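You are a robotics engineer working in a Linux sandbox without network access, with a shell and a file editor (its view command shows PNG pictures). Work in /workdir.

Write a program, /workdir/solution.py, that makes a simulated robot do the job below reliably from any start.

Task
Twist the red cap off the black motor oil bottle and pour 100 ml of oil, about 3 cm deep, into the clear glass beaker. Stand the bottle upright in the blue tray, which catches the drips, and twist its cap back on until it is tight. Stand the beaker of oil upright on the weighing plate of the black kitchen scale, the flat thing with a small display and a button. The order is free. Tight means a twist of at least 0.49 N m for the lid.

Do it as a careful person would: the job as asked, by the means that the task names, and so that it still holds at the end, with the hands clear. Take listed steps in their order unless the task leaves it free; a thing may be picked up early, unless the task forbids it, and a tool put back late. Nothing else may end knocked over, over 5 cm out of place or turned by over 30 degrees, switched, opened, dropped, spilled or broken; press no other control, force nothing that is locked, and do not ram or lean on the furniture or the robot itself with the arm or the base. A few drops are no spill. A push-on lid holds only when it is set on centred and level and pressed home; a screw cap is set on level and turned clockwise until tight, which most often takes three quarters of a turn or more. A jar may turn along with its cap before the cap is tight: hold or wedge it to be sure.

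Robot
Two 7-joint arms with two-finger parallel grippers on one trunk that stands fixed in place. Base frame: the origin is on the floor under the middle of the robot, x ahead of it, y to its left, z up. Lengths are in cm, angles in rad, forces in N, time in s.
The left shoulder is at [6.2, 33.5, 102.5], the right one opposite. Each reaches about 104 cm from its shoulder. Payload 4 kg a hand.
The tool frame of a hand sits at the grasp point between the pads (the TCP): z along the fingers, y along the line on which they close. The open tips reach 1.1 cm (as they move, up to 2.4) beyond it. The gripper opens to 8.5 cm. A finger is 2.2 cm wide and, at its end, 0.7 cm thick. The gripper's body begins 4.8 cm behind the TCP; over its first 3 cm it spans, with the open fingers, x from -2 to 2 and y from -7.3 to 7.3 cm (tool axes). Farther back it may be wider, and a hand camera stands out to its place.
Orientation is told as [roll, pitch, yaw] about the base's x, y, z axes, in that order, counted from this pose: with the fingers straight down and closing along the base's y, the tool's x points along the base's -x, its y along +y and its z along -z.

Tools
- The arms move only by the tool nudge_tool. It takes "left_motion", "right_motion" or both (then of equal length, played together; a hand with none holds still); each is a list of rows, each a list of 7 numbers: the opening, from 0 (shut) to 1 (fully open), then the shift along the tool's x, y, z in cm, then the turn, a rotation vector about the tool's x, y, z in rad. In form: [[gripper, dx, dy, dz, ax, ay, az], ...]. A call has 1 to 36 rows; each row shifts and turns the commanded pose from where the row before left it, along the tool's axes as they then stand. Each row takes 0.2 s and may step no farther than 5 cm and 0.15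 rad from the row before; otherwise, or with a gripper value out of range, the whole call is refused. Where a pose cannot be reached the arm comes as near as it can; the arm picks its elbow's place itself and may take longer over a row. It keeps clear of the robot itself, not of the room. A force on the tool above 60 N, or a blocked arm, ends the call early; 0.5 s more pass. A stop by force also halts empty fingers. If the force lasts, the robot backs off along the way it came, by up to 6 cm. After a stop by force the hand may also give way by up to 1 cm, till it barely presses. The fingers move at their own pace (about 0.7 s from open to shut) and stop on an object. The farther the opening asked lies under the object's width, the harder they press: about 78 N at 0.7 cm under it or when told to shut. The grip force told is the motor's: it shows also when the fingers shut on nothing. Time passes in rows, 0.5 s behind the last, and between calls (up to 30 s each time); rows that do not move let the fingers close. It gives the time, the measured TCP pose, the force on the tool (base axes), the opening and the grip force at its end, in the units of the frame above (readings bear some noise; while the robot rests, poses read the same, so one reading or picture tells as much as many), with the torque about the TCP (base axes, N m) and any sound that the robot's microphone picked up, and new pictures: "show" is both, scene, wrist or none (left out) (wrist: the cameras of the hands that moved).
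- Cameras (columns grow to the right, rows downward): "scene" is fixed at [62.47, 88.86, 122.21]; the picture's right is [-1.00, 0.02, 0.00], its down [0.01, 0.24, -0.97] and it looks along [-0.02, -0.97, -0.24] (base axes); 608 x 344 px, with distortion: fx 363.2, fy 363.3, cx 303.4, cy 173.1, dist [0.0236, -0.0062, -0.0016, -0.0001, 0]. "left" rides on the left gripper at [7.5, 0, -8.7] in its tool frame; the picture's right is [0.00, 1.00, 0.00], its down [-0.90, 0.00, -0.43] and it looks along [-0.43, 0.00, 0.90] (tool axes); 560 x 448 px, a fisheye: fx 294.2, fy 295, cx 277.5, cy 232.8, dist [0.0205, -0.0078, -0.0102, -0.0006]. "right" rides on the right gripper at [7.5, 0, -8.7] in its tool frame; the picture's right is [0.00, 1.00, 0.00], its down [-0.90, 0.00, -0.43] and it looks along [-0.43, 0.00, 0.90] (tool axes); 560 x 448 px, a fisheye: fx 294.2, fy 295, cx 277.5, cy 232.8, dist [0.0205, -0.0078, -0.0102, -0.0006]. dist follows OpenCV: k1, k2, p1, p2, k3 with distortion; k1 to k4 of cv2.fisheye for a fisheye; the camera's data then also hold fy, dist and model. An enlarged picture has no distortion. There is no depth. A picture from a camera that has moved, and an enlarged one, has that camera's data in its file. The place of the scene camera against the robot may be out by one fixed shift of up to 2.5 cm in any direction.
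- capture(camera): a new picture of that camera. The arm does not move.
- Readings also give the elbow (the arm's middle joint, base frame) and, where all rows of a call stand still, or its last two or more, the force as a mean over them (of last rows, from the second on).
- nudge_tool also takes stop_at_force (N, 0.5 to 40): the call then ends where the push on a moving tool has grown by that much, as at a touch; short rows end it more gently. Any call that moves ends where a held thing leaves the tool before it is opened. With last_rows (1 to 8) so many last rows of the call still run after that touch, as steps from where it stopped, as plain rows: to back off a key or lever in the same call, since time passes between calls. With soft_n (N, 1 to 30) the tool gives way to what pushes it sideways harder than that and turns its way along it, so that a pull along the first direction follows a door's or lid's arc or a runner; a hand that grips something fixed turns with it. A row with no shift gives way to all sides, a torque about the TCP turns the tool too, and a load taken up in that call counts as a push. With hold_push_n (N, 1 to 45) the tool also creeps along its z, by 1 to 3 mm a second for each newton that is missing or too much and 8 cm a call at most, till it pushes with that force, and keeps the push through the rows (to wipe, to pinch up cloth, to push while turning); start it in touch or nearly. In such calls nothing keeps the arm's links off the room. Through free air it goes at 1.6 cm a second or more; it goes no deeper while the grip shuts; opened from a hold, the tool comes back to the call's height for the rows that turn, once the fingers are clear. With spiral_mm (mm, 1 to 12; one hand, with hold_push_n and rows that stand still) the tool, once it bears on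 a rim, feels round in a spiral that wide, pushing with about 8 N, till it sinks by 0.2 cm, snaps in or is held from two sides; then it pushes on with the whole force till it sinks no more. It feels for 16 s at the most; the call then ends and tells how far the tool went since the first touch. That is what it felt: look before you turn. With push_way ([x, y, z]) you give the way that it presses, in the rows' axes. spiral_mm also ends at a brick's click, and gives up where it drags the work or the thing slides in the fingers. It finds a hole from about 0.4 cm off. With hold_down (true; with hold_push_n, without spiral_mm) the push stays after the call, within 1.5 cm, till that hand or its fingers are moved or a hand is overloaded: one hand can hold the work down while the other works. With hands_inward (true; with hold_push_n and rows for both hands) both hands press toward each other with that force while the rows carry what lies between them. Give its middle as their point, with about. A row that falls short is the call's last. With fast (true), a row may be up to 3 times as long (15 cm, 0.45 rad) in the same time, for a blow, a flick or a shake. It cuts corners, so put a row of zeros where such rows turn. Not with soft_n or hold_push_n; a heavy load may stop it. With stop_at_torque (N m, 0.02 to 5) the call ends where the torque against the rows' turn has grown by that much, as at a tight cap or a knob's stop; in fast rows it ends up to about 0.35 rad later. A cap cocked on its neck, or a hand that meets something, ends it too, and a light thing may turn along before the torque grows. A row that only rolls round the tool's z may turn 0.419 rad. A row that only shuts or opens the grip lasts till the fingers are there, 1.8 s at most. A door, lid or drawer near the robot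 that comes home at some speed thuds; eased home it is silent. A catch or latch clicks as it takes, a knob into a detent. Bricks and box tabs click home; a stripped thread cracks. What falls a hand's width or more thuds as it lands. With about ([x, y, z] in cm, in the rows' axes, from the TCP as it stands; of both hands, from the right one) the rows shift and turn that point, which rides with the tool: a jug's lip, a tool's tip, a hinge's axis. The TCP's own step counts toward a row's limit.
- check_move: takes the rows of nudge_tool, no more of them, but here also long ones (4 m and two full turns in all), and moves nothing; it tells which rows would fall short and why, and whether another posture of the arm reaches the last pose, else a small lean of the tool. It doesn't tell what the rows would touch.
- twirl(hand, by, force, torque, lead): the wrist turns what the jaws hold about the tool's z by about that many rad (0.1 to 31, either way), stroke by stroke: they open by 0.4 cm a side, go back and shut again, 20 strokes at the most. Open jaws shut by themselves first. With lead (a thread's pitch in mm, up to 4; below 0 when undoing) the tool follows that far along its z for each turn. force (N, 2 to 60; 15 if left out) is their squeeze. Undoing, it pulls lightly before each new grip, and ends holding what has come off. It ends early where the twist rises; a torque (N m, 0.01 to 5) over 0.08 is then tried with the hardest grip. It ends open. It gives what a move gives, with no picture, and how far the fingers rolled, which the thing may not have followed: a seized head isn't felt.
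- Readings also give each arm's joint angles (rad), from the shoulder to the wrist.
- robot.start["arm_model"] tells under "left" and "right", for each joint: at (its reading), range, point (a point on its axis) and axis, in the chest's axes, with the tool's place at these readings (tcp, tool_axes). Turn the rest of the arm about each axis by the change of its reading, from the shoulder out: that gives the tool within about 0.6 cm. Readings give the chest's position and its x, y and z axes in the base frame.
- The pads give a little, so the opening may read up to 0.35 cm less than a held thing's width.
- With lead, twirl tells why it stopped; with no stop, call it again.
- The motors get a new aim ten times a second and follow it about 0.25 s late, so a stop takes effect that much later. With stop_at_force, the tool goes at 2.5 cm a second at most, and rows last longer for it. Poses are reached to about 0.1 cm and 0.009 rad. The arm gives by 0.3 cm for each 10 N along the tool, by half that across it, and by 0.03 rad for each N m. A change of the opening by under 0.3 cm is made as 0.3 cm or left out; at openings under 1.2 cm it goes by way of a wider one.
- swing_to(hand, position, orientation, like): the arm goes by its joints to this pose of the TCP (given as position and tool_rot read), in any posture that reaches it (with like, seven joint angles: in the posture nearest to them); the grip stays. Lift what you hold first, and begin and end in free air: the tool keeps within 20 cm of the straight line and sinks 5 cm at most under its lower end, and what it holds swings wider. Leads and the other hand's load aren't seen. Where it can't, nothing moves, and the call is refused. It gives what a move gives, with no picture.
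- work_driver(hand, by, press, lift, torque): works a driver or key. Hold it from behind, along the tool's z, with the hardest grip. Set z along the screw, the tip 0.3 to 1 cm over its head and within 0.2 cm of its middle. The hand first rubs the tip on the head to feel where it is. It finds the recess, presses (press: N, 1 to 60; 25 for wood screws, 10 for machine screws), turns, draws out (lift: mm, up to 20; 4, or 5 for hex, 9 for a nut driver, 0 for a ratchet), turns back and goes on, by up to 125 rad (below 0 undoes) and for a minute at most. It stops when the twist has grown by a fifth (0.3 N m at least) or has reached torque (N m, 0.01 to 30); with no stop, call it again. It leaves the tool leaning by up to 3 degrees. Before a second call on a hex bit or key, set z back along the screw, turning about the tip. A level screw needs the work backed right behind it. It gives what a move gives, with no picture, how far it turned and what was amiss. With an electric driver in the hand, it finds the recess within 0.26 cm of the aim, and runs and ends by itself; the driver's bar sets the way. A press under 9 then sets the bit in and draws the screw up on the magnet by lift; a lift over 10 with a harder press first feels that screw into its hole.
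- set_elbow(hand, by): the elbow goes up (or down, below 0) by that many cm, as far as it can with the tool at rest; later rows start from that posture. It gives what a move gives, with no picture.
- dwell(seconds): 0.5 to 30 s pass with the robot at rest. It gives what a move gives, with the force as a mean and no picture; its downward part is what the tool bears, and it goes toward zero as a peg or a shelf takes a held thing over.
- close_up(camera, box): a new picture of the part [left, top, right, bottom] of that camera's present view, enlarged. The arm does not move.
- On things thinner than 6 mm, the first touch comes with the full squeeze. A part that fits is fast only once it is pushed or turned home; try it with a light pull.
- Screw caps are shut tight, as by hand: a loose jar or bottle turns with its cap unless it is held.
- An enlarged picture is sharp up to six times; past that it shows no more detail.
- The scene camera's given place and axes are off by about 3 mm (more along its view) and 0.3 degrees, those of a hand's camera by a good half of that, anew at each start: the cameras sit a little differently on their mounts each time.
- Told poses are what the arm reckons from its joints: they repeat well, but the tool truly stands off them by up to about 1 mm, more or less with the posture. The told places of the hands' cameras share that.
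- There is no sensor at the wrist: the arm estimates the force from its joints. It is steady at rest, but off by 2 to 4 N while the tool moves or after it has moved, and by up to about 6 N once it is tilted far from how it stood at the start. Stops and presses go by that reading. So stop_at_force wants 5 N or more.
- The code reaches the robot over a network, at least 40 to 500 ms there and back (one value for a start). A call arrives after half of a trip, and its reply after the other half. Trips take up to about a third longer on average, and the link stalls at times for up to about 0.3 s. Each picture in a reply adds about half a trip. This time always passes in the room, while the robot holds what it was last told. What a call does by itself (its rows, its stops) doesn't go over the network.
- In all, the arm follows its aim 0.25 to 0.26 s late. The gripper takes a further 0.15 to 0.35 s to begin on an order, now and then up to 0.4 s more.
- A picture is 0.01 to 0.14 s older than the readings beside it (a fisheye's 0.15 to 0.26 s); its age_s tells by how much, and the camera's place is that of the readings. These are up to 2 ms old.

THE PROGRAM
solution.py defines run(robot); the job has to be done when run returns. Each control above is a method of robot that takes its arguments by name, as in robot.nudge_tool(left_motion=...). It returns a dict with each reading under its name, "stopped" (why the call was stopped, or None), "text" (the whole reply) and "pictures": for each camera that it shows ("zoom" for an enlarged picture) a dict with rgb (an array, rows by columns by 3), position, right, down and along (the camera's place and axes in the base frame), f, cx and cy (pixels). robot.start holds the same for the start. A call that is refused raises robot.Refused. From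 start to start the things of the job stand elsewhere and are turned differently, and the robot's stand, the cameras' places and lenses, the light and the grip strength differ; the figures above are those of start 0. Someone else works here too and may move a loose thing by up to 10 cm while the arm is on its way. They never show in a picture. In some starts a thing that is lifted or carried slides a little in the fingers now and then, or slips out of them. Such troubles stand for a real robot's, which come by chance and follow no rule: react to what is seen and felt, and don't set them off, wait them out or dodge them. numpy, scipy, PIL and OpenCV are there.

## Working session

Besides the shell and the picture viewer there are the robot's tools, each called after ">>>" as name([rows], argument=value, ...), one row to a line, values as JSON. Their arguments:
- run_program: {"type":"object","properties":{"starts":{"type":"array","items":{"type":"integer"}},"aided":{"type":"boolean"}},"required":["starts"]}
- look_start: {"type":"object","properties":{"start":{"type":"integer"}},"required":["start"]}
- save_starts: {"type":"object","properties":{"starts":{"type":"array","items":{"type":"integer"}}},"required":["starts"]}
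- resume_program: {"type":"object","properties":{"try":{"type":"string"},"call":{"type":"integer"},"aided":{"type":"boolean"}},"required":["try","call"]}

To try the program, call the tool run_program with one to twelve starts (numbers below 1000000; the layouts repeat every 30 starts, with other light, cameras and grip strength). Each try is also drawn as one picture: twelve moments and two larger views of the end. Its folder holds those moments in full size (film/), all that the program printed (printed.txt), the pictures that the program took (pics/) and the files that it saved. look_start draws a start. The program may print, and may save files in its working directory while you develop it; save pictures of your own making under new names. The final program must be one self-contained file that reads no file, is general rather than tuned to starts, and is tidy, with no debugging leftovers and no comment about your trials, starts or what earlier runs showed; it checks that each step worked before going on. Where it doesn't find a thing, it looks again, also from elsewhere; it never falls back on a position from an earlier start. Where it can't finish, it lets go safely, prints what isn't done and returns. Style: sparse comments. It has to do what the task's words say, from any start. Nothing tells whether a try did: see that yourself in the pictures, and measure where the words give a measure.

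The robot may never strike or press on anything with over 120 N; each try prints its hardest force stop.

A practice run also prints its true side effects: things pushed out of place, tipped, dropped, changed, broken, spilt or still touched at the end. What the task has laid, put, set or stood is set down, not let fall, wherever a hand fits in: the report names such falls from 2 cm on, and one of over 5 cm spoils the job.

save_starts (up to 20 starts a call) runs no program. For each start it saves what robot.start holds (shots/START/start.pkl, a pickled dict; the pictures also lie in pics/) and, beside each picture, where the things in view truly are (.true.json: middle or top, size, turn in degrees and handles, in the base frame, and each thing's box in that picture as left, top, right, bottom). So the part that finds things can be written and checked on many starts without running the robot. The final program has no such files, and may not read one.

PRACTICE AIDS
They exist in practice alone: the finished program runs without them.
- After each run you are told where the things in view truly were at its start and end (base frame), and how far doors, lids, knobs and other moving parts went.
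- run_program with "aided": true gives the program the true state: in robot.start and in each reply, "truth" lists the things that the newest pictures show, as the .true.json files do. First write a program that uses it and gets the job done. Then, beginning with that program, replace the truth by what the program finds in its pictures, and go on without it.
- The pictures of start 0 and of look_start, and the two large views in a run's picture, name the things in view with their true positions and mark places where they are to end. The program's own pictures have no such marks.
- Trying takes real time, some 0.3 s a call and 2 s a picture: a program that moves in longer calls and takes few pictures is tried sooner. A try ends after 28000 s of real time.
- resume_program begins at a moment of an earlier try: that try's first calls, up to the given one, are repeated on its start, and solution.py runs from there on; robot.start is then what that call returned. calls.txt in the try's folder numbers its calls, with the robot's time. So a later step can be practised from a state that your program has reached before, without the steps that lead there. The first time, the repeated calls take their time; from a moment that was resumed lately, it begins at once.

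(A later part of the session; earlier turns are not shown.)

```bash
cd /workdir && cat src/a_geo.py src/b_see.py
```

```text
"""Pours 100 ml of motor oil into the beaker, recaps the bottle, and stands both in their places.

The right hand carries and pours the bottle; the left works the cap, watches the oil and carries
the beaker. Lengths are in cm; headings, pitches, yaws and tilts are in degrees.
"""
import itertools
from contextlib import suppress
from dataclasses import dataclass, replace

import cv2
import numpy as np
from scipy.ndimage import gaussian_filter, map_coordinates
from scipy.optimize import minimize
from scipy.spatial.transform import Rotation

BENCH = 85.0
BARE_DEPTH = 30.0
WORK_ZONE = (36.0, 96.0, -62.0, 46.0)
MAP_ZONE = (25.0, 105.0, -70.0, 70.0)
UP = np.array([0.0, 0.0, 1.0])

# the neck's outline as the hand that holds the bottle sees it: depth, half width, height
NECK_OUTLINE = np.array([
    (-0.3, 1.57, 20.8), (-0.3, 1.58, 20.4), (-0.3, 1.59, 20.0), (-0.3, 1.68, 19.6), (-0.4, 1.81, 19.2),
    (-0.53, 2.01, 18.8), (-0.67, 2.15, 18.4), (-0.8, 2.19, 18.0), (-1.03, 2.21, 17.6), (-1.27, 2.18, 17.2)])
LIP_HEIGHT, NECK_RADIUS = 22.3, 1.7
CAP_RADIUS, CAP_HEIGHT, CAP_MIDDLE = 1.92, 2.2, 21.55
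BEAKER_RADIUS, BEAKER_FLOOR, BEAKER_HEIGHT = 3.55, 0.2, 9.5
BEAKER_SECTION = np.pi * 3.33 ** 2
OIL_SHOWN = 3.15  # the radius within the meniscus
PLATE, BUTTON = np.array([1.8, 0.0, 0.0]), np.array([-8.6, -5.5, 0.0])  # in the scale's axes

# half length, half width, corner radius, height
SIZES = {
    "bottle": (5.85, 2.85, 1.8, 22.6),
    "beaker": (3.8, 3.8, 3.8, BEAKER_HEIGHT),
    "cap": (CAP_RADIUS, CAP_RADIUS, CAP_RADIUS, CAP_HEIGHT),
    "tray": (10.0, 6.5, 1.0, 4.0),
    "scale": (11.0, 8.5, 1.5, 1.8),
}


class Failed(Exception):
    """A step went wrong and may be tried again."""


class Hopeless(Exception):
    """A step went wrong for good."""


def turn(vector):
    return Rotation.from_rotvec(vector).as_matrix()


def turn_of(matrix):
    return Rotation.from_matrix(matrix).as_rotvec()


def spin(degrees):
    return turn(UP * np.radians(degrees))


def way(heading):
    heading = np.radians(heading)
    return np.stack([np.cos(heading), np.sin(heading), 0 * heading], -1)


def aim(heading, pitch):
    """Tool axes, as columns, for fingers that point along `heading`, dipped by `pitch`, the camera on top."""
    z = way(heading) * np.cos(np.radians(pitch)) - UP * np.sin(np.radians(pitch))
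    y = way(heading - 90.0)
    return np.stack([np.cross(y, z), y, z], -1)


def bearing(vector):
    return np.degrees(np.arctan2(vector[..., 1], vector[..., 0]))


def angles(axes):
    """The heading and pitch of tool axes."""
    return wrap(bearing(axes[:, 1]) + 90), np.degrees(np.arctan2(-axes[2, 2], axes[2, 0]))


def wrap(degrees, period=360.0):
    return (degrees + period / 2) % period - period / 2


def length(vector):
    return np.linalg.norm(vector, axis=-1)


def smooth(share):
    return share * share * (3 - 2 * share)


def at(xy, height=0.0):
    return np.array([xy[0], xy[1], BENCH + height])


def ring(half_x, half_y, corner, height, count=40):
    """Points round a level rectangle with rounded corners."""
    angle = (np.arange(count) + 0.5) * 2 * np.pi / count
    cos, sin = np.cos(angle), np.sin(angle)
    return np.column_stack([np.sign(cos) * (half_x - corner) + corner * cos,
                            np.sign(sin) * (half_y - corner) + corner * sin, np.full(count, height)])


def cylinder(radius, low, high):
    return np.vstack([ring(radius, radius, radius, height) for height in (low, high)])


def bottle_halves(height):
    """Half the bottle's width and half its thickness at a height."""
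    narrowed = smooth(np.clip((height - 14.7) / 5.7, 0, 1))
    return 5.85 - 4.2 * narrowed, 2.85 - 1.2 * narrowed


def bottle_body():
    angle = np.linspace(0, 2 * np.pi, 40, endpoint=False)
    section = np.column_stack([np.cos(angle), np.sin(angle)])
    section = np.sign(section) * np.sqrt(np.abs(section))
    return np.vstack([np.column_stack([section * bottle_halves(height), np.full(len(angle), height)])
                      for height in (0.4, 14.7, 15.5, 16.3, 18.0)])


@dataclass
class Thing:
    """Something that stands on the bench; `place` is the middle of its foot."""
    kind: str
    place: np.ndarray
    yaw: float = 0.0

    def part(self, offset):
        return self.place + spin(self.yaw) @ offset

    def distance(self, points):
        half_x, half_y, corner, height = SIZES[self.kind]
        local = (points - self.place) @ spin(self.yaw)
        beyond = np.abs(local[..., :2]) - (half_x - corner, half_y - corner)
        side = length(np.maximum(beyond, 0)) + np.minimum(beyond.max(-1), 0) - corner
        above = local[..., 2] - height
        return np.hypot(np.maximum(side, 0), np.maximum(above, 0)) + np.minimum(np.maximum(side, above), 0)


class View:
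    """A hand camera's picture, white-balanced, with the colour measures that the finders use."""

    def __init__(self, picture):
        self.picture = picture
        self.eye = np.array(picture["position"], float)
        self.axes = np.array([picture["right"], picture["down"], picture["along"]], float)
        rgb = cv2.GaussianBlur(np.asarray(picture["rgb"], np.float32), (0, 0), 0.7)
        pixels = rgb[::3, ::3].reshape(-1, 3)
        low, high = np.percentile(pixels.min(1), (84, 96))
        white = np.median(pixels[(pixels.min(1) >= low) & (pixels.min(1) <= high)], axis=0)
        red, green, blue = cv2.split(rgb / np.maximum(white, 1).astype(np.float32))
        value = np.maximum(red, np.maximum(green, blue))
        self.shade = -np.log(value + 0.06)
        self.dark = np.clip((0.62 - value) / 0.3, 0, 1)
        self.red = np.clip(((red - np.maximum(green, blue)) / (red + 0.3) - 0.1) / 0.28, 0, 1)
        self.blue = np.clip(np.minimum(blue - red, 2 * (blue - green)) / (blue + 0.1) / 0.35, 0, 1)
        self.yellow = np.clip(np.minimum(red - blue, 2 * (green - blue)) / (red + 0.1) / 0.4, 0, 1)
        self.colour = (value - np.minimum(red, np.minimum(green, blue))) / (value + 0.1)
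        self.black = self.dark * np.clip(2 - self.colour / 0.15, 0, 1)

    def project(self, points):
        x, y, z = np.moveaxis((points - self.eye) @ self.axes.T, -1, 0)
        radius = np.hypot(x, y) + 1e-9
        angle = np.arctan2(radius, z)
        gain = angle * np.polyval([*self.picture["dist"][3::-1], 1.0], np.minimum(angle, 1.25) ** 2) / radius
        return (self.picture["cx"] + self.picture["f"] * x * gain,
                self.picture["cy"] + self.picture["fy"] * y * gain)

    def sample(self, image, points, past_fingers=False):
        """The image at these points; NaN outside the picture and where the hand may be in the way."""
        u, v = self.project(points)
        maps = [c.reshape(-1, c.shape[-1]).astype(np.float32) for c in (u, v)]
        values = cv2.remap(image, *maps, cv2.INTER_LINEAR, borderValue=np.nan).reshape(u.shape)
        u, v = u - self.picture["cx"], v - self.picture["cy"]
        seen = np.hypot(u, v) < 1.04 * self.picture["f"]
        if not past_fingers:
            seen &= (v < 34) | ((np.abs(u) < 85) & (v < 130))
        return np.where(seen, values, np.nan)

    def edge(self, image, points, outward, gaps, past_fingers=False, limit=1.0):
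        """By how much the image is higher just inside these outline points than just outside."""
        steps = [self.sample(image, points - gap * outward, past_fingers)
                 - self.sample(image, points + gap * outward, past_fingers) for gap in gaps]
        return np.nan_to_num(np.clip(steps, -0.2 * limit, limit)).mean((0, -1))

    def outline(self, image, solid, gaps, past_fingers=False):
        """How well the image shows the silhouette of a convex solid, from 0 to 1."""
        sight = solid.mean(0) - self.eye
        across = np.cross(self.axes[1], sight)
        plane = np.array([across, np.cross(sight, across)])
        plane /= length(plane)[:, None]
        rays = solid - self.eye
        flat = rays @ plane.T * (sight @ sight / (rays @ sight))[:, None]
        hull = flat[cv2.convexHull(flat.astype(np.float32), returnPoints=False)[:, 0]]
        sides = np.roll(hull, -1, axis=0) - hull
        ends = np.cumsum(length(sides))
        marks = (np.arange(120) + 0.5) * ends[-1] / 120
        side = np.searchsorted(ends, marks)
        along = sides[side] / length(sides[side])[:, None]
        points = hull[side] + sides[side] - along * (ends[side] - marks)[:, None]
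        outward = along[:, ::-1] * (1, -1)
        return self.edge(image, self.eye + sight + points @ plane, outward @ plane, gaps, past_fingers)


def climb(score, start, steps):
    """The parameters near `start` with the best score, and that score."""
    start, steps = np.array(start, float), np.array(steps, float)
    simplex = np.vstack([np.zeros(len(start)), np.eye(len(start))])
    result = minimize(lambda x: -score(start + x * steps), simplex[0], method="Nelder-Mead",
                      options={"initial_simplex": simplex, "xatol": 0.02, "fatol": 1e-3, "maxfev": 220})
    return start + result.x * steps, -result.fun


def level_grid(zone, height, cell):
    xs, ys = np.arange(zone[0], zone[1], cell), np.arange(zone[2], zone[3], cell)
    return np.stack(np.meshgrid(xs, ys, [BENCH + height], indexing="ij"), -1)[:, :, 0]


def shifts_within(reach):
    return level_grid((-reach, reach + 0.5) * 2, -BENCH, 1.0).reshape(-1, 3)


def zone_round(place, radius):
    return place[0] - radius, place[0] + radius, place[1] - radius, place[1] + radius


def best_patch(image, grid, kind, yaws, border):
    """The place and yaw at which a thing's footprint covers high values and its border low ones."""
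    cell = grid[1, 0, 0] - grid[0, 0, 0]
    reach = int((np.hypot(*SIZES[kind][:2]) + border) / cell) * cell
    patch = level_grid((-reach, reach + cell / 2) * 2, -30.0, cell)
    best = (-np.inf, None, None)
    for yaw in yaws:
        distance = Thing(kind, at((0, 0)), yaw).distance(patch)
        inside, around = distance < 0, (distance > border / 3) & (distance < border)
        kernel = (inside / inside.sum() - around / around.sum()).astype(np.float32)
        match = cv2.filter2D(np.nan_to_num(image), -1, kernel, borderType=cv2.BORDER_CONSTANT)
        if match.max() > best[0]:
            best = (match.max(), grid.reshape(-1, 3)[match.argmax()], yaw)
    return best[1][0], best[1][1], best[2]


def fit_thing(kind, score, start, least, known=None):
    """The pose near `start` that scores best; a known pose is kept unless that one is clearly better."""
    coarse, fine = (0.4, 0.9), (0.12, 0.3)
    start, quality = climb(lambda x: score(at(x), spin(x[2]).T, coarse), start, (0.7, 0.7, 6.0))
    if known and score(known.place, spin(known.yaw).T, coarse) > max(0.55 * quality, least / 2):
        return known
    start, quality = climb(lambda x: score(at(x), spin(x[2]).T, fine), start, (0.2, 0.2, 2.0))
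    return Thing(kind, at(start), start[2]) if quality >= least else None


def find_edge(views):
    """The x of the bench's near edge."""
    grid = level_grid((25.0, 60.0, -30.0, 30.0), 0.0, 0.25)
    dark = np.fmin.reduce([view.sample(view.dark, grid) for view in views])
    profile = np.median(np.nan_to_num(dark, nan=1.0), axis=1)
    return grid[np.argmax(np.cumsum(profile - 0.2)), 0, 0]


def find_clutter(views, things, edge):
    """A map of the distance to whatever else lies on the bench, in cells of 1 cm."""
    grid = level_grid(MAP_ZONE, 1.0, 1.0)
    cover = np.fmin.reduce([view.sample(np.maximum(view.dark, view.colour / 0.4), grid) for view in views])
    taken = (np.nan_to_num(cover) > 0.8) & (grid[..., 0] > edge + 1.5)
    for thing in things:
        taken &= thing.distance(grid) > (7.0 if thing.kind == "bottle" else 2.5)
    taken = cv2.morphologyEx(taken.astype(np.uint8), cv2.MORPH_OPEN, np.ones((2, 2), np.uint8))
    return cv2.distanceTransform(1 - taken, cv2.DIST_L2, 5)


def fit_cap(views, middle, rise=False, axes=np.eye(3)):
    """The middle of the cap near `middle` and the fit's quality; with `rise` its height is fitted too."""
    solid = cylinder(CAP_RADIUS - 0.05, -CAP_HEIGHT / 2, CAP_HEIGHT / 2) @ axes.T
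    free = np.eye(3)[:3 if rise else 2]
    for gaps, step in (((0.3, 0.7), 0.5), ((0.06, 0.15), 0.1)):
        shift, quality = climb(
            lambda x: np.mean([view.outline(view.red, middle + x @ free + solid, gaps, True) for view in views]),
            np.zeros(len(free)), np.full(len(free), step))
        middle = middle + shift @ free
    return middle, quality


def find_cap(views, zone, height=CAP_HEIGHT / 2):
    """The red cap, given the height of its middle over the bench."""
    grid = level_grid(zone, height + 0.5, 0.4)
    reds = [np.nan_to_num(view.sample(view.red, grid)) for view in views]
    fits = [fit_cap(views, at(best_patch(red, grid, "cap", [0.0], 2.0), height))
            for red in [np.min(reds, axis=0), *reds][:2 * len(views) - 1]]
    middle, quality = max(fits, key=lambda fit: fit[1])
    return Thing("cap", at(middle)) if quality >= 0.35 / len(views) else None


def body_score(views):
    body = bottle_body()
    return lambda place, axes, gaps: np.mean([view.outline(view.dark, place + body @ axes, gaps) for view in views])


def find_bottle(views, zone):
    """The bottle with its cap on."""
    cap = find_cap(views, zone, CAP_MIDDLE)
    if cap is None:
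        return None
    score = body_score(views)
    yaw = max(range(0, 180, 5), key=lambda yaw: score(cap.place, spin(yaw).T, (0.3, 0.7)))
    body = fit_thing("bottle", score, (*cap.place[:2], yaw), 0.2 / len(views))
    return body and replace(body, place=cap.place)


def find_open_bottle(views, zone):
    """The bottle without its cap, as an upright black column."""
    grid = level_grid(zone, 0.0, 0.5)
    columns = [view.sample(view.black, grid + height * UP) for view in views for height in (15.0, 17.5, 20.0)]
    place = at(best_patch(np.min(columns, axis=0), grid, "cap", [0.0], 3.0))
    score = body_score(views)
    shift, yaw = max(itertools.product(shifts_within(2), range(0, 180, 15)),
                     key=lambda pose: score(place + pose[0], spin(pose[1]).T, (0.9,)))
    return fit_thing("bottle", score, (*(place + shift)[:2], yaw), 0.3)


def find_fallen_bottle(views, zone):
    """The middle of the cap of the closed bottle that has toppled, and the bottle's axes."""
    def lying(heading, slope, roll):
        return spin(heading) @ turn([0, np.radians(90 - slope), 0]) @ spin(roll)

    def rating(pose, gaps=(1.0,)):
        return score(middle - CAP_MIDDLE * lying(*pose)[:, 2], lying(*pose).T, gaps)

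    space = np.array([level_grid(zone, height, 0.5) for height in np.arange(1.0, 23, 0.5)])
    red = np.mean([np.nan_to_num(view.sample(view.red, space, True)) for view in views], axis=0)
    spot = space.reshape(-1, 3)[np.argmax(gaussian_filter(red, 2.0) - gaussian_filter(red, 6.0))]
    middle, score = fit_cap(views, spot, rise=True)[0], body_score(views)
    pose = max(itertools.product(range(0, 360, 6), range(-15, 61, 15), (0, 90)), key=rating)
    pose, quality = climb(lambda x: rating(x, (0.3, 0.7)), pose, (3, 5, 10))
    middle, cap_quality = fit_cap(views, middle, True, lying(*pose))
    return (middle, lying(*pose)) if min(cap_quality, quality) >= 0.15 else None


def find_tray(views, zone, known=None):
    grid = level_grid(zone, 2.5, 0.5)
    blue = np.fmax.reduce([view.sample(view.blue, grid, True) for view in views])
    solid = np.vstack([ring(*SIZES["tray"]), ring(9.4, 5.9, 1.0, 0.0)])
    return fit_thing("tray", lambda place, axes, gaps: np.mean(
        [view.outline(view.blue, place + solid @ axes, gaps, True) for view in views]),
        best_patch(blue, grid, "tray", range(0, 180, 6), 3.0), 0.35 / len(views), known)


def find_scale(views, zone, known=None):
    """The scale, its yaw pointing from the display to the plate."""
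    grid = level_grid(zone, 1.5, 0.5)
    black = np.fmin.reduce([view.sample(view.black, grid) for view in views])
    solid = np.vstack([ring(*SIZES["scale"]), ring(*SIZES["scale"][:3], 0.3)])
    scale = fit_thing("scale", lambda place, axes, gaps: np.mean(
        [view.outline(view.black, place + solid @ axes, gaps) for view in views]),
        best_patch(black, grid, "scale", range(0, 180, 6), 2.0), 0.3 / len(views), known)
    if scale is None or scale is known:
        return scale
    display = level_grid((-9.6, -7.6, -2.0, 2.0), 1.8, 0.5) - at((0, 0))

    def darkness(yaw):
        points = scale.place + display @ spin(yaw).T
        return np.nan_to_num(np.fmin.reduce([view.sample(view.dark, points) for view in views]), nan=0.6).mean()

    return replace(scale, yaw=wrap(min((scale.yaw, scale.yaw + 180), key=darkness)))


def rim_match(view, grid):
    """How plainly the beaker's rim, a thin dark line all round, shows about each point of the grid."""
    cell = grid[1, 0, 0] - grid[0, 0, 0]
    pad = int(5 / cell)
    shade = np.pad(view.sample(view.shade, grid), pad, constant_values=np.nan)
    sight = grid.mean((0, 1)) - view.eye

    def shifted(offset):
        row, column = pad + np.round(offset[:2] / cell).astype(int)
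        return shade[row:row + grid.shape[0], column:column + grid.shape[1]]

    lines = []
    for heading in np.arange(0.0, 360, 7.5):
        across = np.cross(sight, way(heading + 90))
        apart = min(0.42 * length(across) / abs(across @ way(heading)), 1.3)
        inner, middle, outer = (shifted(way(heading) * (BEAKER_RADIUS - 0.1 + step)) for step in (-apart, 0, apart))
        line, behind = middle - np.maximum(inner, outer), np.minimum(inner, outer)
        if length(sight) < 38:
            # from near by the rim also shows, as a light line, before something black
            line = np.where(behind > 0.8, np.maximum(line, behind - middle - 0.03), line)
        lines.append(np.nan_to_num(np.clip(line / 0.1, -0.2, 1)))
    return cv2.GaussianBlur(np.mean(lines, axis=0), (0, 0), 0.1 / cell)


def find_beaker(views, zone, known=None):
    """The beaker, standing as high as it is known to; a faint rim counts only at its known place."""
    foot = known.place[2] - BENCH if known else 0.0
    for cell in (0.2, 0.05):
        grid = level_grid(zone, foot + BEAKER_HEIGHT, cell)
        slack = cv2.getStructuringElement(cv2.MORPH_ELLIPSE, (round(0.8 / cell) + 1,) * 2)
        match = sum(0.8 * cv2.dilate(rim, slack) + 0.2 * rim for rim in (rim_match(view, grid) for view in views))
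        if known:
            match += 0.16 / len(views) * (length((grid - known.place)[..., :2]) < 1)
        spot = grid.reshape(-1, 3)[match.argmax()]
        zone = zone_round(spot, 5.5)
    return Thing("beaker", at(spot, foot)) if match.max() >= 0.37 * np.sqrt(len(views)) else None


def find_neck(view, foot, axes):
    """The foot of the bottle in the hand whose camera this is; the bottle's x points away from the hand."""
    heights = np.linspace(NECK_OUTLINE[-1, 2], NECK_OUTLINE[0, 2], 25)
    side = np.column_stack([np.interp(-heights, -NECK_OUTLINE[:, 2], column) for column in NECK_OUTLINE.T])
    top = ring(1.57, 1.57, 1.57, 20.88, 72)
    top = top[top[:, 0] > 0.6]
    points = np.vstack([side, side * (1, -1, 1), top]) @ axes.T
    outward = np.repeat([axes[:, 1], -axes[:, 1], axes[:, 2]], [len(side), len(side), len(top)], axis=0)
    image = view.shade - view.colour

    def score(shifts, gaps, contrast):
        return view.edge(image, (foot + shifts @ axes.T)[..., None, :] + points, outward, gaps, limit=contrast) / contrast

    for reach, least in (((0.5, 0.1, 0.3), 0.75), ((1.5, 0.7, 1.5), 0.7), ((3.0, 0.7, 5.1), 0.55)):
        ranges = [np.arange(-far, far + 0.01, step) for far, step in zip(reach, (0.25, 0.1, 0.15))]
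        shifts = np.stack(np.meshgrid(*ranges), -1).reshape(-1, 3)
        scores = score(shifts, (0.08,), 0.4)
        if scores.max() >= least:
            return foot + axes @ climb(lambda x: score(x, (0.02, 0.04), 1.0), shifts[scores.argmax()], (0.15, 0.04, 0.06))[0]
    return None


def find_oil(view, foot, volume, rise=True):
    """The foot of the beaker near `foot`, by the oil in it as seen from above; with `rise` at any height."""
    body = cylinder(OIL_SHOWN, BEAKER_FLOOR, BEAKER_FLOOR + volume / BEAKER_SECTION)
    free = np.eye(3)[:3 if rise else 2]
    if not rise:
        foot = max(foot + shifts_within(4), key=lambda x: view.outline(view.yellow, x + body, (1.2,), True))
    for gaps, step in (((0.5, 1.2), 0.8), ((0.1, 0.25), 0.2)):
        shift, quality = climb(lambda x: view.outline(view.yellow, foot + x @ free + body, gaps, True),
                               np.zeros(len(free)), np.full(len(free), step))
        foot = foot + shift @ free
    return foot if quality >= 0.25 else None


def oil_volume(view, beaker):
    """The oil in the beaker, in ml, by the height of its surface's far edge."""
    outward = way(bearing(beaker.place - view.eye) + np.linspace(-65, 65, 27))
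    wall = beaker.place + OIL_SHOWN * outward + BEAKER_FLOOR * UP
    depths = np.arange(0, 7.5, 0.02)
    scores = [view.edge(view.yellow, wall + depth * UP, outward, (0.1, 0.2, 0.3)) for depth in depths]
    return BEAKER_SECTION * depths[np.argmax(scores)] if max(scores) >= 0.12 else 0.0
```

```bash
cd /workdir && cat src/c_arm.py; sed -n 1,260p src/d_job.py
```

```text
FULL_OPENING = 8.5
TRAVEL_HEIGHT = 29.0
STAND_OFF = 8.0
SHOULDERS = {"left": np.array([6.2, 33.5, 102.5]), "right": np.array([6.2, -33.5, 102.5])}
UPPER_ARM, FOREARM, WRIST_TO_TCP = 42.1, 31.4, 31.0
WRIST_BENT_DOWN = [0.3, 0.0, -0.2, 1.4, 0.0, 1.3, -0.3]
WRIST_BENT_UP = [0.0, 0.7, 0.0, 2.0, 0.0, -1.0, 0.0]
TOOL_AT_ZERO = np.diag([-1.0, 1.0, -1.0])

# the width of each hold, and the opening that is asked for it; "bottle" is held by its cap
HOLDS = {"cap": (2 * CAP_RADIUS, 0.0), "bottle": (2 * CAP_RADIUS, 0.0), "body": (5.7, 0.0), "beaker": (7.05, 6.6)}

# balls that enclose the open hand: x, y, z in the tool frame, and radius
HAND = np.array([
    (0, 4.9, 0.5, 1.4), (0, -4.9, 0.5, 1.4), (0, 5.7, -2.8, 1.6), (0, -5.7, -2.8, 1.6), (0, 5.2, -6.3, 2.2),
    (0, -5.2, -6.3, 2.2), (0, 0, -8, 3.2), (0, 0, -12, 4.2), (0, 0, -18, 4.7), (0, 0, -25, 4.7),
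    (0, 0, -31, 6.0), (7.5, 0, -9.8, 2.6), (-5.5, 0, -12, 3.2), (6, 0, -17, 3.2)])


def place_balls(balls, origin, axes):
    return origin[..., None, :] + np.einsum("...ij,kj->...ki", axes, balls[:, :3])


def backed_off(pose):
    return pose[0] - STAND_OFF * pose[1][..., 2], pose[1]


def overhead(pose):
    return np.maximum(pose[0], (-np.inf, -np.inf, BENCH + TRAVEL_HEIGHT)), pose[1]


class Arm:
    def __init__(self, robot, readings, side):
        self.robot, self.readings, self.side = robot, readings, side
        self.opening = FULL_OPENING
        self.load = None
        self.sight_error = np.zeros(3)

    @property
    def position(self):
        return np.array(self.readings[self.side + "_position"], float)

    @property
    def axes(self):
        return Rotation.from_euler("xyz", self.readings[self.side + "_tool_rot"]).as_matrix() @ TOOL_AT_ZERO

    @property
    def heading(self):
        return angles(self.axes)[0]

    @property
    def pitch(self):
        return angles(self.axes)[1]

    @property
    def width(self):
        return self.readings[self.side + "_width"]

    @property
    def downward(self):
        return (-self.axes[2]).tolist()

    def holds(self, load):
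        return self.width > HOLDS[load][0] - 0.45 and self.readings[self.side + "_gripper_force"] > 2

    def radial(self, place):
        return bearing(place - SHOULDERS[self.side])

    def ease(self, tcp, axes):
        """How far, in about cm, these poses lie within the arm's reach and its wrist's range."""
        wrist = tcp - WRIST_TO_TCP * axes[..., 2]
        span = wrist - SHOULDERS[self.side]
        distance = length(span)[..., None]
        along = span / distance
        upward = UP - along * along[..., 2:]
        upward /= length(upward)[..., None]
        to_elbow = (UPPER_ARM ** 2 - FOREARM ** 2 + distance ** 2) / (2 * distance)
        forearm = span - to_elbow * along - np.sqrt(np.maximum(UPPER_ARM ** 2 - to_elbow ** 2, 0)) * upward
        bend = np.arccos(np.clip((forearm * axes[..., 2]).sum(-1) / FOREARM, -1, 1))
        return np.minimum.reduce([distance[..., 0] - 29.5, 71 - distance[..., 0], 20 * (2 - bend), wrist[..., 0] - 18])

    def balls(self):
        """Balls that enclose the arm and its hand as they stand: middles and radii."""
        elbow = np.array(self.readings[self.side + "_elbow"], float)
        ends = SHOULDERS[self.side], self.position - WRIST_TO_TCP * self.axes[:, 2]
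        links = np.vstack([np.linspace(elbow, end, 7) for end in ends])
        return zip([*links, *place_balls(HAND, self.position, self.axes)], [7.0] * len(links) + list(HAND[:, 3]))

    def reaches(self, *poses):
        """Whether the robot could take this hand through the poses from where it is."""
        poses = [(self.position, self.axes), *poses]
        rows = [[float(x) for x in (self.opening / FULL_OPENING, *axes.T @ (end[0] - position), *turn_of(axes.T @ end[1]))]
                for (position, axes), end in zip(poses, poses[1:])]
        return "would fall short" not in self.robot.check_move(**{self.side + "_motion": rows})["text"]

    def gets_to(self, pose):
        """Whether the hand could travel to this pose by its stand-off."""
        return self.reaches(overhead((self.position, self.axes)), overhead(backed_off(pose)), backed_off(pose), pose)

    def look(self):
        return View(self.robot.capture(camera=self.side)["pictures"][self.side])

    def follow(self, poses, start=None, **options):
        """Goes through the (position, axes) poses; returns why the arm was stopped, or None."""
        position, axes = start or (self.position, self.axes)
        rows = []
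        for next_position, next_axes in poses:
            shift, rotation = axes.T @ (next_position - position), turn_of(axes.T @ next_axes)
            parts = int(max(length(shift) / 4.8, length(rotation) / 0.145)) + 1
            for part in range(parts):
                step = turn(-rotation * part / parts) @ shift / parts
                rows.append([float(x) for x in (self.opening / FULL_OPENING, *step, *rotation / parts)])
            position, axes = next_position, next_axes
        for first in range(0, len(rows), 36):
            reply = self.robot.nudge_tool(**{self.side + "_motion": rows[first:first + 36]}, **options)
            self.readings.update(reply)
            if self.load and not self.holds(self.load):
                self.load = None
                raise Failed(f"something slipped out of the {self.side} hand")
            if reply["stopped"]:
                return reply["stopped"]
        return None

    def line(self, position, heading=None, pitch=None, step=3.5):
        here = np.array([*self.position, self.heading, self.pitch])
        there = np.array([*position, here[3] if heading is None else heading, here[4] if pitch is None else pitch])
        change = there - here
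        count = int(max(length(change[:3]) / step, length(change[3:]) / 6)) + 1
        return [(x[:3], aim(x[3], x[4])) for x in np.linspace(here, there, count + 1)[1:]]

    def drive(self, poses, **options):
        """Follows poses that have to be reached."""
        stopped = self.follow(poses, **options)
        position, axes = poses[-1]
        if stopped or length(self.position - position) > 1.2 or length(turn_of(self.axes.T @ axes)) > 0.08:
            raise Failed(f"the {self.side} arm did not get through: {stopped or 'out of reach'}")

    def move(self, position, heading=None, pitch=None, step=3.5):
        self.drive(self.line(position, heading, pitch, step))

    def rise(self, height=TRAVEL_HEIGHT):
        if self.position[2] < BENCH + height - 1:
            self.move(at(self.position, height))

    def travel(self, position, heading, pitch, step=3.5):
        """Moves up, across over all that stands on the bench, and down."""
        if length(self.position - position) > 3 or abs(self.heading - heading) > 15:
            self.rise()
            self.move(at(position, max(TRAVEL_HEIGHT, position[2] - BENCH)), heading, pitch, step)
        self.move(position, heading, pitch, step)

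    def swing(self, position, heading, pitch, like):
        """Changes the arm's posture on the way to a pose in free air."""
        orientation = Rotation.from_matrix(aim(heading, pitch) @ TOOL_AT_ZERO).as_euler("xyz").tolist()
        for detour in ((0, 0, 0), (0, 0, 3), (-4, 0, 0), (4, 0, 2), (0, -5, 0), (0, 5, 2)):
            with suppress(self.robot.Refused):
                self.readings.update(self.robot.swing_to(
                    hand=self.side, position=(position + detour).tolist(), orientation=orientation, like=like))
                if length(self.position - position) > 1:
                    self.move(position, heading, pitch)
                return
        raise Failed(f"the {self.side} arm could not change its posture")

    def touch(self, shift, force):
        """Feels its way along `shift`; tells whether it met something."""
        return self.follow(self.line(self.position + shift, step=0.3), stop_at_force=force) is not None

    def open(self, width=FULL_OPENING):
        self.opening, self.load = width, None
        self.follow([(self.position, self.axes)])

    def grip(self, load):
        expected, squeezed = HOLDS[load]
        self.open(squeezed)
        if not self.holds(load) or self.width > expected + 0.6:
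            raise Failed(f"the {self.side} hand shut on {self.width:.1f} cm instead of {expected:.1f} cm")
        self.load = load

    def withdraw(self):
        """Opens the hand and backs it off."""
        self.open(min(self.width + 2.7, FULL_OPENING) if self.load else FULL_OPENING)
        if self.position[2] < BENCH + TRAVEL_HEIGHT - 1:
            self.follow(self.line(self.position - STAND_OFF * self.axes[:, 2], step=1.5))


WANTED_ML = 100.0
RIPPLE_ML = 4.0  # by this much the level reads high while oil runs in
TIGHT_NM = 0.85
CAP_PITCH, BODY_PITCH, BEAKER_PITCH, WATCH_PITCH, RAISE_PITCH = 55.0, 15.0, 55.0, 38.0, 72.0
STROKE = 105.0
THREAD_PITCH, THREAD_TURN = 0.4, 280.0
BODY_HOLD = np.array([-2.3, 0.0, 12.0])
BEAKER_HOLD = 7.3
SWERVES = np.arange(-80.0, 81, 5)
ATTEMPTS = 8
LOOKOUTS = [((36.0, 26.0, 130.0), 0.0, 54.0), ((50.0, 16.0, 130.0), 0.0, 60.0), ((40.0, 36.0, 124.0), -25.0, 45.0)]
SWING_POSE = np.array([54.0, -14.0, 121.0]), 45.0, BODY_PITCH
SLIDES = {"bottle": 0.75, "beaker": 1.1}  # beyond these a load is gripped afresh
FOOTINGS = {"scale": SIZES["scale"][3], "tray": 0.3}

# balls that enclose what is carried: x, y, z from its foot, and radius
LOADS = {
    "bottle": np.array([(x, 0, z, 3.0) for x in (-3, 3) for z in (3.0, 8.0, 13.0)]),
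    "beaker": np.array([(0, 0, 3.8, 3.8)]),
}


def grip_pose(place, heading, pitch, height, behind=0.0):
    return place + height * UP - behind * way(heading), aim(heading, pitch)


def body_pose(place, heading):
    return grip_pose(place, heading, BODY_PITCH, BODY_HOLD[2], -BODY_HOLD[0])


def cap_pose(place, heading, middle, depth=0.0):
    return grip_pose(place, heading, CAP_PITCH, middle + 1.45 - depth, 0.65 - 0.4 * depth)


def watch_pose(place, heading):
    return grip_pose(place, heading, WATCH_PITCH, 10.5, 17.0)


def tilted_bottle(beaker, heading, tilt):
    """The bottle's foot and axes when tilted to its left, as low over the beaker as is safe."""
    heights = np.arange(0, LIP_HEIGHT, 0.3)
    underside = bottle_halves(heights)[1] + np.where(np.abs(heights - BODY_HOLD[2]) < 2.5, 1.4, 0) - NECK_RADIUS
    cos, sin = np.cos(np.radians(tilt)), np.sin(np.radians(tilt))
    lead = np.interp(tilt, (0, 25), (-8.5, -1.0))
    ahead = lead + underside * cos + (heights - LIP_HEIGHT) * sin
    above = (heights - LIP_HEIGHT) * cos - underside * sin
    floor = np.clip(BEAKER_HEIGHT + 1.3 + 6 * (ahead + BEAKER_RADIUS + 0.8), min(1 + tilt / 4, 3.0), BEAKER_HEIGHT + 1.3)
    lip = beaker + lead * way(heading + 90.0) + (floor - above).max() * UP
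    axes = spin(heading) @ turn([-np.radians(tilt), 0, 0])
    return lip - axes @ (0, NECK_RADIUS, LIP_HEIGHT), axes


def best(options, margin, cost=0.0, possible=None):
    """The possible option with the least cost among those with a good margin, else with the best margin."""
    order = np.argsort(cost - np.minimum(margin, 3.5) - 0.05 * np.minimum(margin, 8))
    for rank in range(int(len(order) ** 0.5)):
        if possible is None or possible(options[order[rank ** 2]]):
            return options[order[rank ** 2]]
    raise Failed("no way was found for the arm")


class Job:
    def __init__(self, robot):
        self.robot, self.readings = robot, dict(robot.start)
        self.left, self.right = Arm(robot, self.readings, "left"), Arm(robot, self.readings, "right")
        self.things, self.missing = {}, []
        self.edge = self.clutter = None
        self.cap_state, self.screwed = "tight", THREAD_TURN
        self.hold, self.neck_error = BODY_HOLD, np.zeros(3)
        self.tilt, self.pouring_at, self.aimed = 0.0, None, None
        self.oil = 0.0

    @property
    def filled(self):
        return self.oil > WANTED_ML / 3

    # Looking

    def park(self, arm, lookout=LOOKOUTS[0]):
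        (x, y, z), heading, pitch = lookout
        sign = 1 if arm is self.left else -1
        pose = np.array([x, sign * y, z]), sign * heading, pitch
        if abs(arm.pitch - pitch) > 25:
            if arm.pitch < pitch:
                arm.rise(30)
                arm.move(*SWING_POSE)
            arm.swing(*pose, WRIST_BENT_DOWN)
        elif length(arm.position - pose[0]) > 0.5:
            try:
                arm.travel(*pose)
            except Failed:
                arm.swing(*pose, WRIST_BENT_DOWN)

    def find(self, kind, views, zone, known=None):
        if kind == "bottle":
            return find_open_bottle(views, zone) if self.cap_state == "off" else find_bottle(views, zone)
        if kind == "cap":
            return find_cap(views, zone)
        if kind == "beaker":
            return find_beaker(views, zone, self.things.get(kind)) or self.beaker_by_oil(views[0])
        return (find_tray if kind == "tray" else find_scale)(views, zone, known)

    def beaker_by_oil(self, view):
        """The filled beaker whose rim does not show: it stands on the scale, or leans away from its edge."""
        foot = find_oil(view, self.things["beaker"].place, self.oil, rise=False) if self.filled else None
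        if foot is None:
            return None
        scale = self.things["scale"]
        if 0 < scale.distance(at(foot)) < BEAKER_RADIUS + 1:
            foot = max(at(foot) + 1.6 * way(np.arange(0.0, 360, 5)), key=scale.distance)
        return Thing("beaker", self.footing(foot))

    def survey(self, *kinds):
        """Finds these things from above with the free hands, from further places if need be."""
        arms = [arm for arm in (self.left, self.right) if not arm.load]
        missing = list(kinds)
        for lookout in LOOKOUTS:
            for arm in arms:
                self.park(arm, lookout)
            views = [arm.look() for arm in arms]
            self.edge = self.edge or find_edge(views)
            for kind in list(missing):
                thing = self.find(kind, views, (self.edge, *WORK_ZONE[1:]) if kind == "scale" else WORK_ZONE)
                if thing:
                    self.things[kind] = thing
                    missing.remove(kind)
            if not missing:
                break
        for arm in arms:
            self.park(arm)
        self.missing = missing
        if missing:
            raise Failed(f"the {missing[0]} was not found")
        if self.clutter is None:
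            self.clutter = find_clutter(views, self.things.values(), self.edge)

    def shift_of(self, kind, view):
        """Looks for a thing near its known place; how far it has moved, or None if it is not seen."""
        known = self.things[kind]
        seen = self.find(kind, [view], zone_round(known.place, 13 + SIZES[kind][0]), known)
        if seen is None:
            return None
        self.things[kind] = seen
        return length((seen.place - known.place)[:2])

    # Planning

    def clearance(self, points, ignore=()):
        cells = points[..., :2] - (MAP_ZONE[0], MAP_ZONE[2])
        beside = map_coordinates(self.clutter, cells.reshape(-1, 2).T, order=1, mode="nearest").reshape(cells.shape[:-1])
        gaps = [1.5 + np.hypot(beside, np.maximum(points[..., 2] - BENCH - 17, 0))]
        gaps += [thing.distance(points) for kind, thing in self.things.items() if kind not in ignore]
        return np.minimum.reduce(gaps)

    def room(self, arm, pose, ignore=()):
        """The least margin of these hand poses to the things, the other hand and the arm's limits."""
        other = self.right if arm is self.left else self.left
        points = place_balls(HAND, *pose)
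        gaps = self.clearance(points, ignore)
        if other.load:
            for ball, radius in other.balls():
                gaps = np.minimum(gaps, length(points - ball) - radius - 1)
        return np.minimum((gaps - HAND[:, 3]).min(-1), arm.ease(*pose) + 1)

    def room_to_grip(self, arm, pose, ignore):
        poses = pose, backed_off(pose), overhead(backed_off(pose))
        return np.minimum.reduce([self.room(arm, pose, ignore) for pose in poses])

    def grip_heading(self, arm, kind, pose_at, margin=np.inf, cost=0.0):
        """The heading from which the hand best grips a thing; `pose_at` gives the pose for a place and heading."""
        place = self.things[kind].place
        headings = arm.radial(place) + SWERVES
        margin = np.minimum(margin, self.room_to_grip(arm, pose_at(place, headings), (kind,)))
        return best(headings, margin, cost + 0.01 * np.abs(SWERVES), lambda heading: arm.gets_to(pose_at(place, heading)))

    def footing(self, place):
        """The point of the scale, the tray's floor or the bench that lies under a place."""
        under = [height for kind, height in FOOTINGS.items() if self.things[kind].distance(at(place, 0.5)) < 0]
        return at(place, max(under, default=0.0))

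    def free_spots(self, margin):
        grid = level_grid((self.edge + margin, self.edge + BARE_DEPTH - margin, -30, 30), 0.0, 2.0)
        return grid.reshape(-1, 3)

    def pour_heading(self):
        beaker = self.things["beaker"].place
        headings, margins = np.arange(-10.0, 91, 5), []
        for heading in headings:
            feet, axes = map(np.array, zip(*(tilted_bottle(beaker, heading, tilt) for tilt in (0, 25, 50, 70, 95))))
            pose = feet + axes @ BODY_HOLD, axes @ aim(0.0, BODY_PITCH)
            load = self.clearance(place_balls(LOADS["bottle"], feet, axes), ("bottle", "beaker", "cap")) - 2
            strain = 88 - length(pose[0] - SHOULDERS["right"])
            margins.append(min(self.room(self.right, pose, ("bottle", "beaker")).min(), load.min(), strain.min(),
                               feet[0, 0] - self.edge - 1))
        return best(headings, np.array(margins), 0.01 * np.abs(headings - 25))

    def stroke_room(self, places):
        """The left hand's margin for a whole stroke on a cap at each of these places."""
        starts = np.arange(-130.0, -95, 10)
        return np.minimum.reduce([self.left.ease(*cap_pose(places[:, None], starts + share * STROKE, CAP_MIDDLE + 3))
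                                  for share in (0, 0.5, 1)]).max(axis=1)

    def station(self):
        """Where and how the bottle is to stand while its cap is worked."""
        pour_heading = self.pour_heading()
        pour_start = tilted_bottle(self.things["beaker"].place, pour_heading, 0)[0]
        places, headings = self.free_spots(7.0), np.arange(0.0, 91, 10)
        standing = self.clearance(places + UP, ("bottle",)) - 5.5
        margin = np.minimum(standing, self.stroke_room(places) + 1)[:, None]
        pose = body_pose(places[:, None], headings)
        margin = np.minimum.reduce(np.broadcast_arrays(
            margin, self.room(self.right, pose, ("bottle",)), self.room(self.right, backed_off(pose), ("bottle",))))
        cost = (0.03 * length(places - pour_start) + 0.01 * length(places - self.things["bottle"].place))[:, None]
        cost = cost + 0.005 * np.abs(headings - pour_heading)
        return best(list(itertools.product(places, headings)), margin.ravel(), cost.ravel())

    def hover(self, points, radius):
        """The height at which a load steps over the low things near these points."""
        height = np.full(points.shape[:-1], 1.0)
        for thing in self.things.values():
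            top = SIZES[thing.kind][3]
            if top < 5:
                beside = thing.distance(points * (1, 1, 0) + thing.place * UP) - radius
                height = np.maximum(height, top + 1.1 - 1.2 * np.maximum(beside - 1.5, 0))
        return height.max(-1)

    def route(self, arm, load, goal, goal_yaw):
        """Hand poses for the next leg of a load's way, low over the bench and by the best point on it."""
        kind, foot, yaw = load.kind, load.place, load.yaw
        share = np.linspace(0, 1, 16)[:, None]
        start, goal = at(foot), at(goal)
        vias = np.vstack([(start + goal) / 2, self.free_spots(4.0)[::2]])[:, None]
        feet = np.concatenate([start + (vias - start) * share, vias + (goal - vias) * share[1:]], axis=1)
        covered = np.cumsum(length(np.diff(feet, axis=1, prepend=feet[:, :1])), axis=1) + 1e-6
        turned = (goal_yaw - yaw) * covered / covered[:, -1:]
        load_axes = np.stack([way(yaw + turned), way(yaw + turned + 90), np.broadcast_to(UP, feet.shape)], -1)
        balls = place_balls(LOADS[kind], feet, load_axes)
        feet = feet + self.hover(balls, LOADS[kind][:, 3])[..., None] * UP
        grip = spin(yaw).T
        pose = feet + load_axes @ (grip @ (arm.position - foot)), load_axes @ (grip @ aim(arm.heading, arm.pitch))
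        scale = self.things["scale"]
        gaps = np.minimum(self.clearance(balls, (kind, "tray", "scale", "cap")),
                          length((balls - scale.part(BUTTON))[..., :2]) + 1) - LOADS[kind][:, 3]
        margin = np.minimum.reduce([gaps.min(-1), self.room(arm, pose, (kind,)), feet[..., 0] - self.edge - 2])
        chosen = np.argmin(covered[:, -1] + 4 * (np.maximum(3 - margin, 0) ** 2).sum(-1))
        effort = covered[chosen] + np.abs(turned[chosen]) / 4
        marks = np.linspace(0, effort[-1], int(effort[-1] / 1.2) + 2)
        brink = np.abs(scale.distance(feet[chosen] * (1, 1, 0) + scale.place * UP) - 2) < 3
        path = np.column_stack([np.interp(marks, effort, x) for x in (*pose[0][chosen].T, turned[chosen], brink)])
        # legs are short over the scale's edge, where a load that has sunk would push it
        spent = np.cumsum(1 + 2.5 * path[:, 4])
        count = len(path) if spent[-1] - spent[0] < 13 else np.searchsorted(spent - spent[0], 10.6)
        return [(x[:3], aim(arm.heading + x[3], arm.pitch)) for x in path[:count]]

    # Handling

    def approach(self, arm, kind, plan, opening=FULL_OPENING):
        """Brings the open hand round a thing, following it if it has been moved; `plan` gives the pose."""
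        arm.opening = opening
        for _ in range(5):
```

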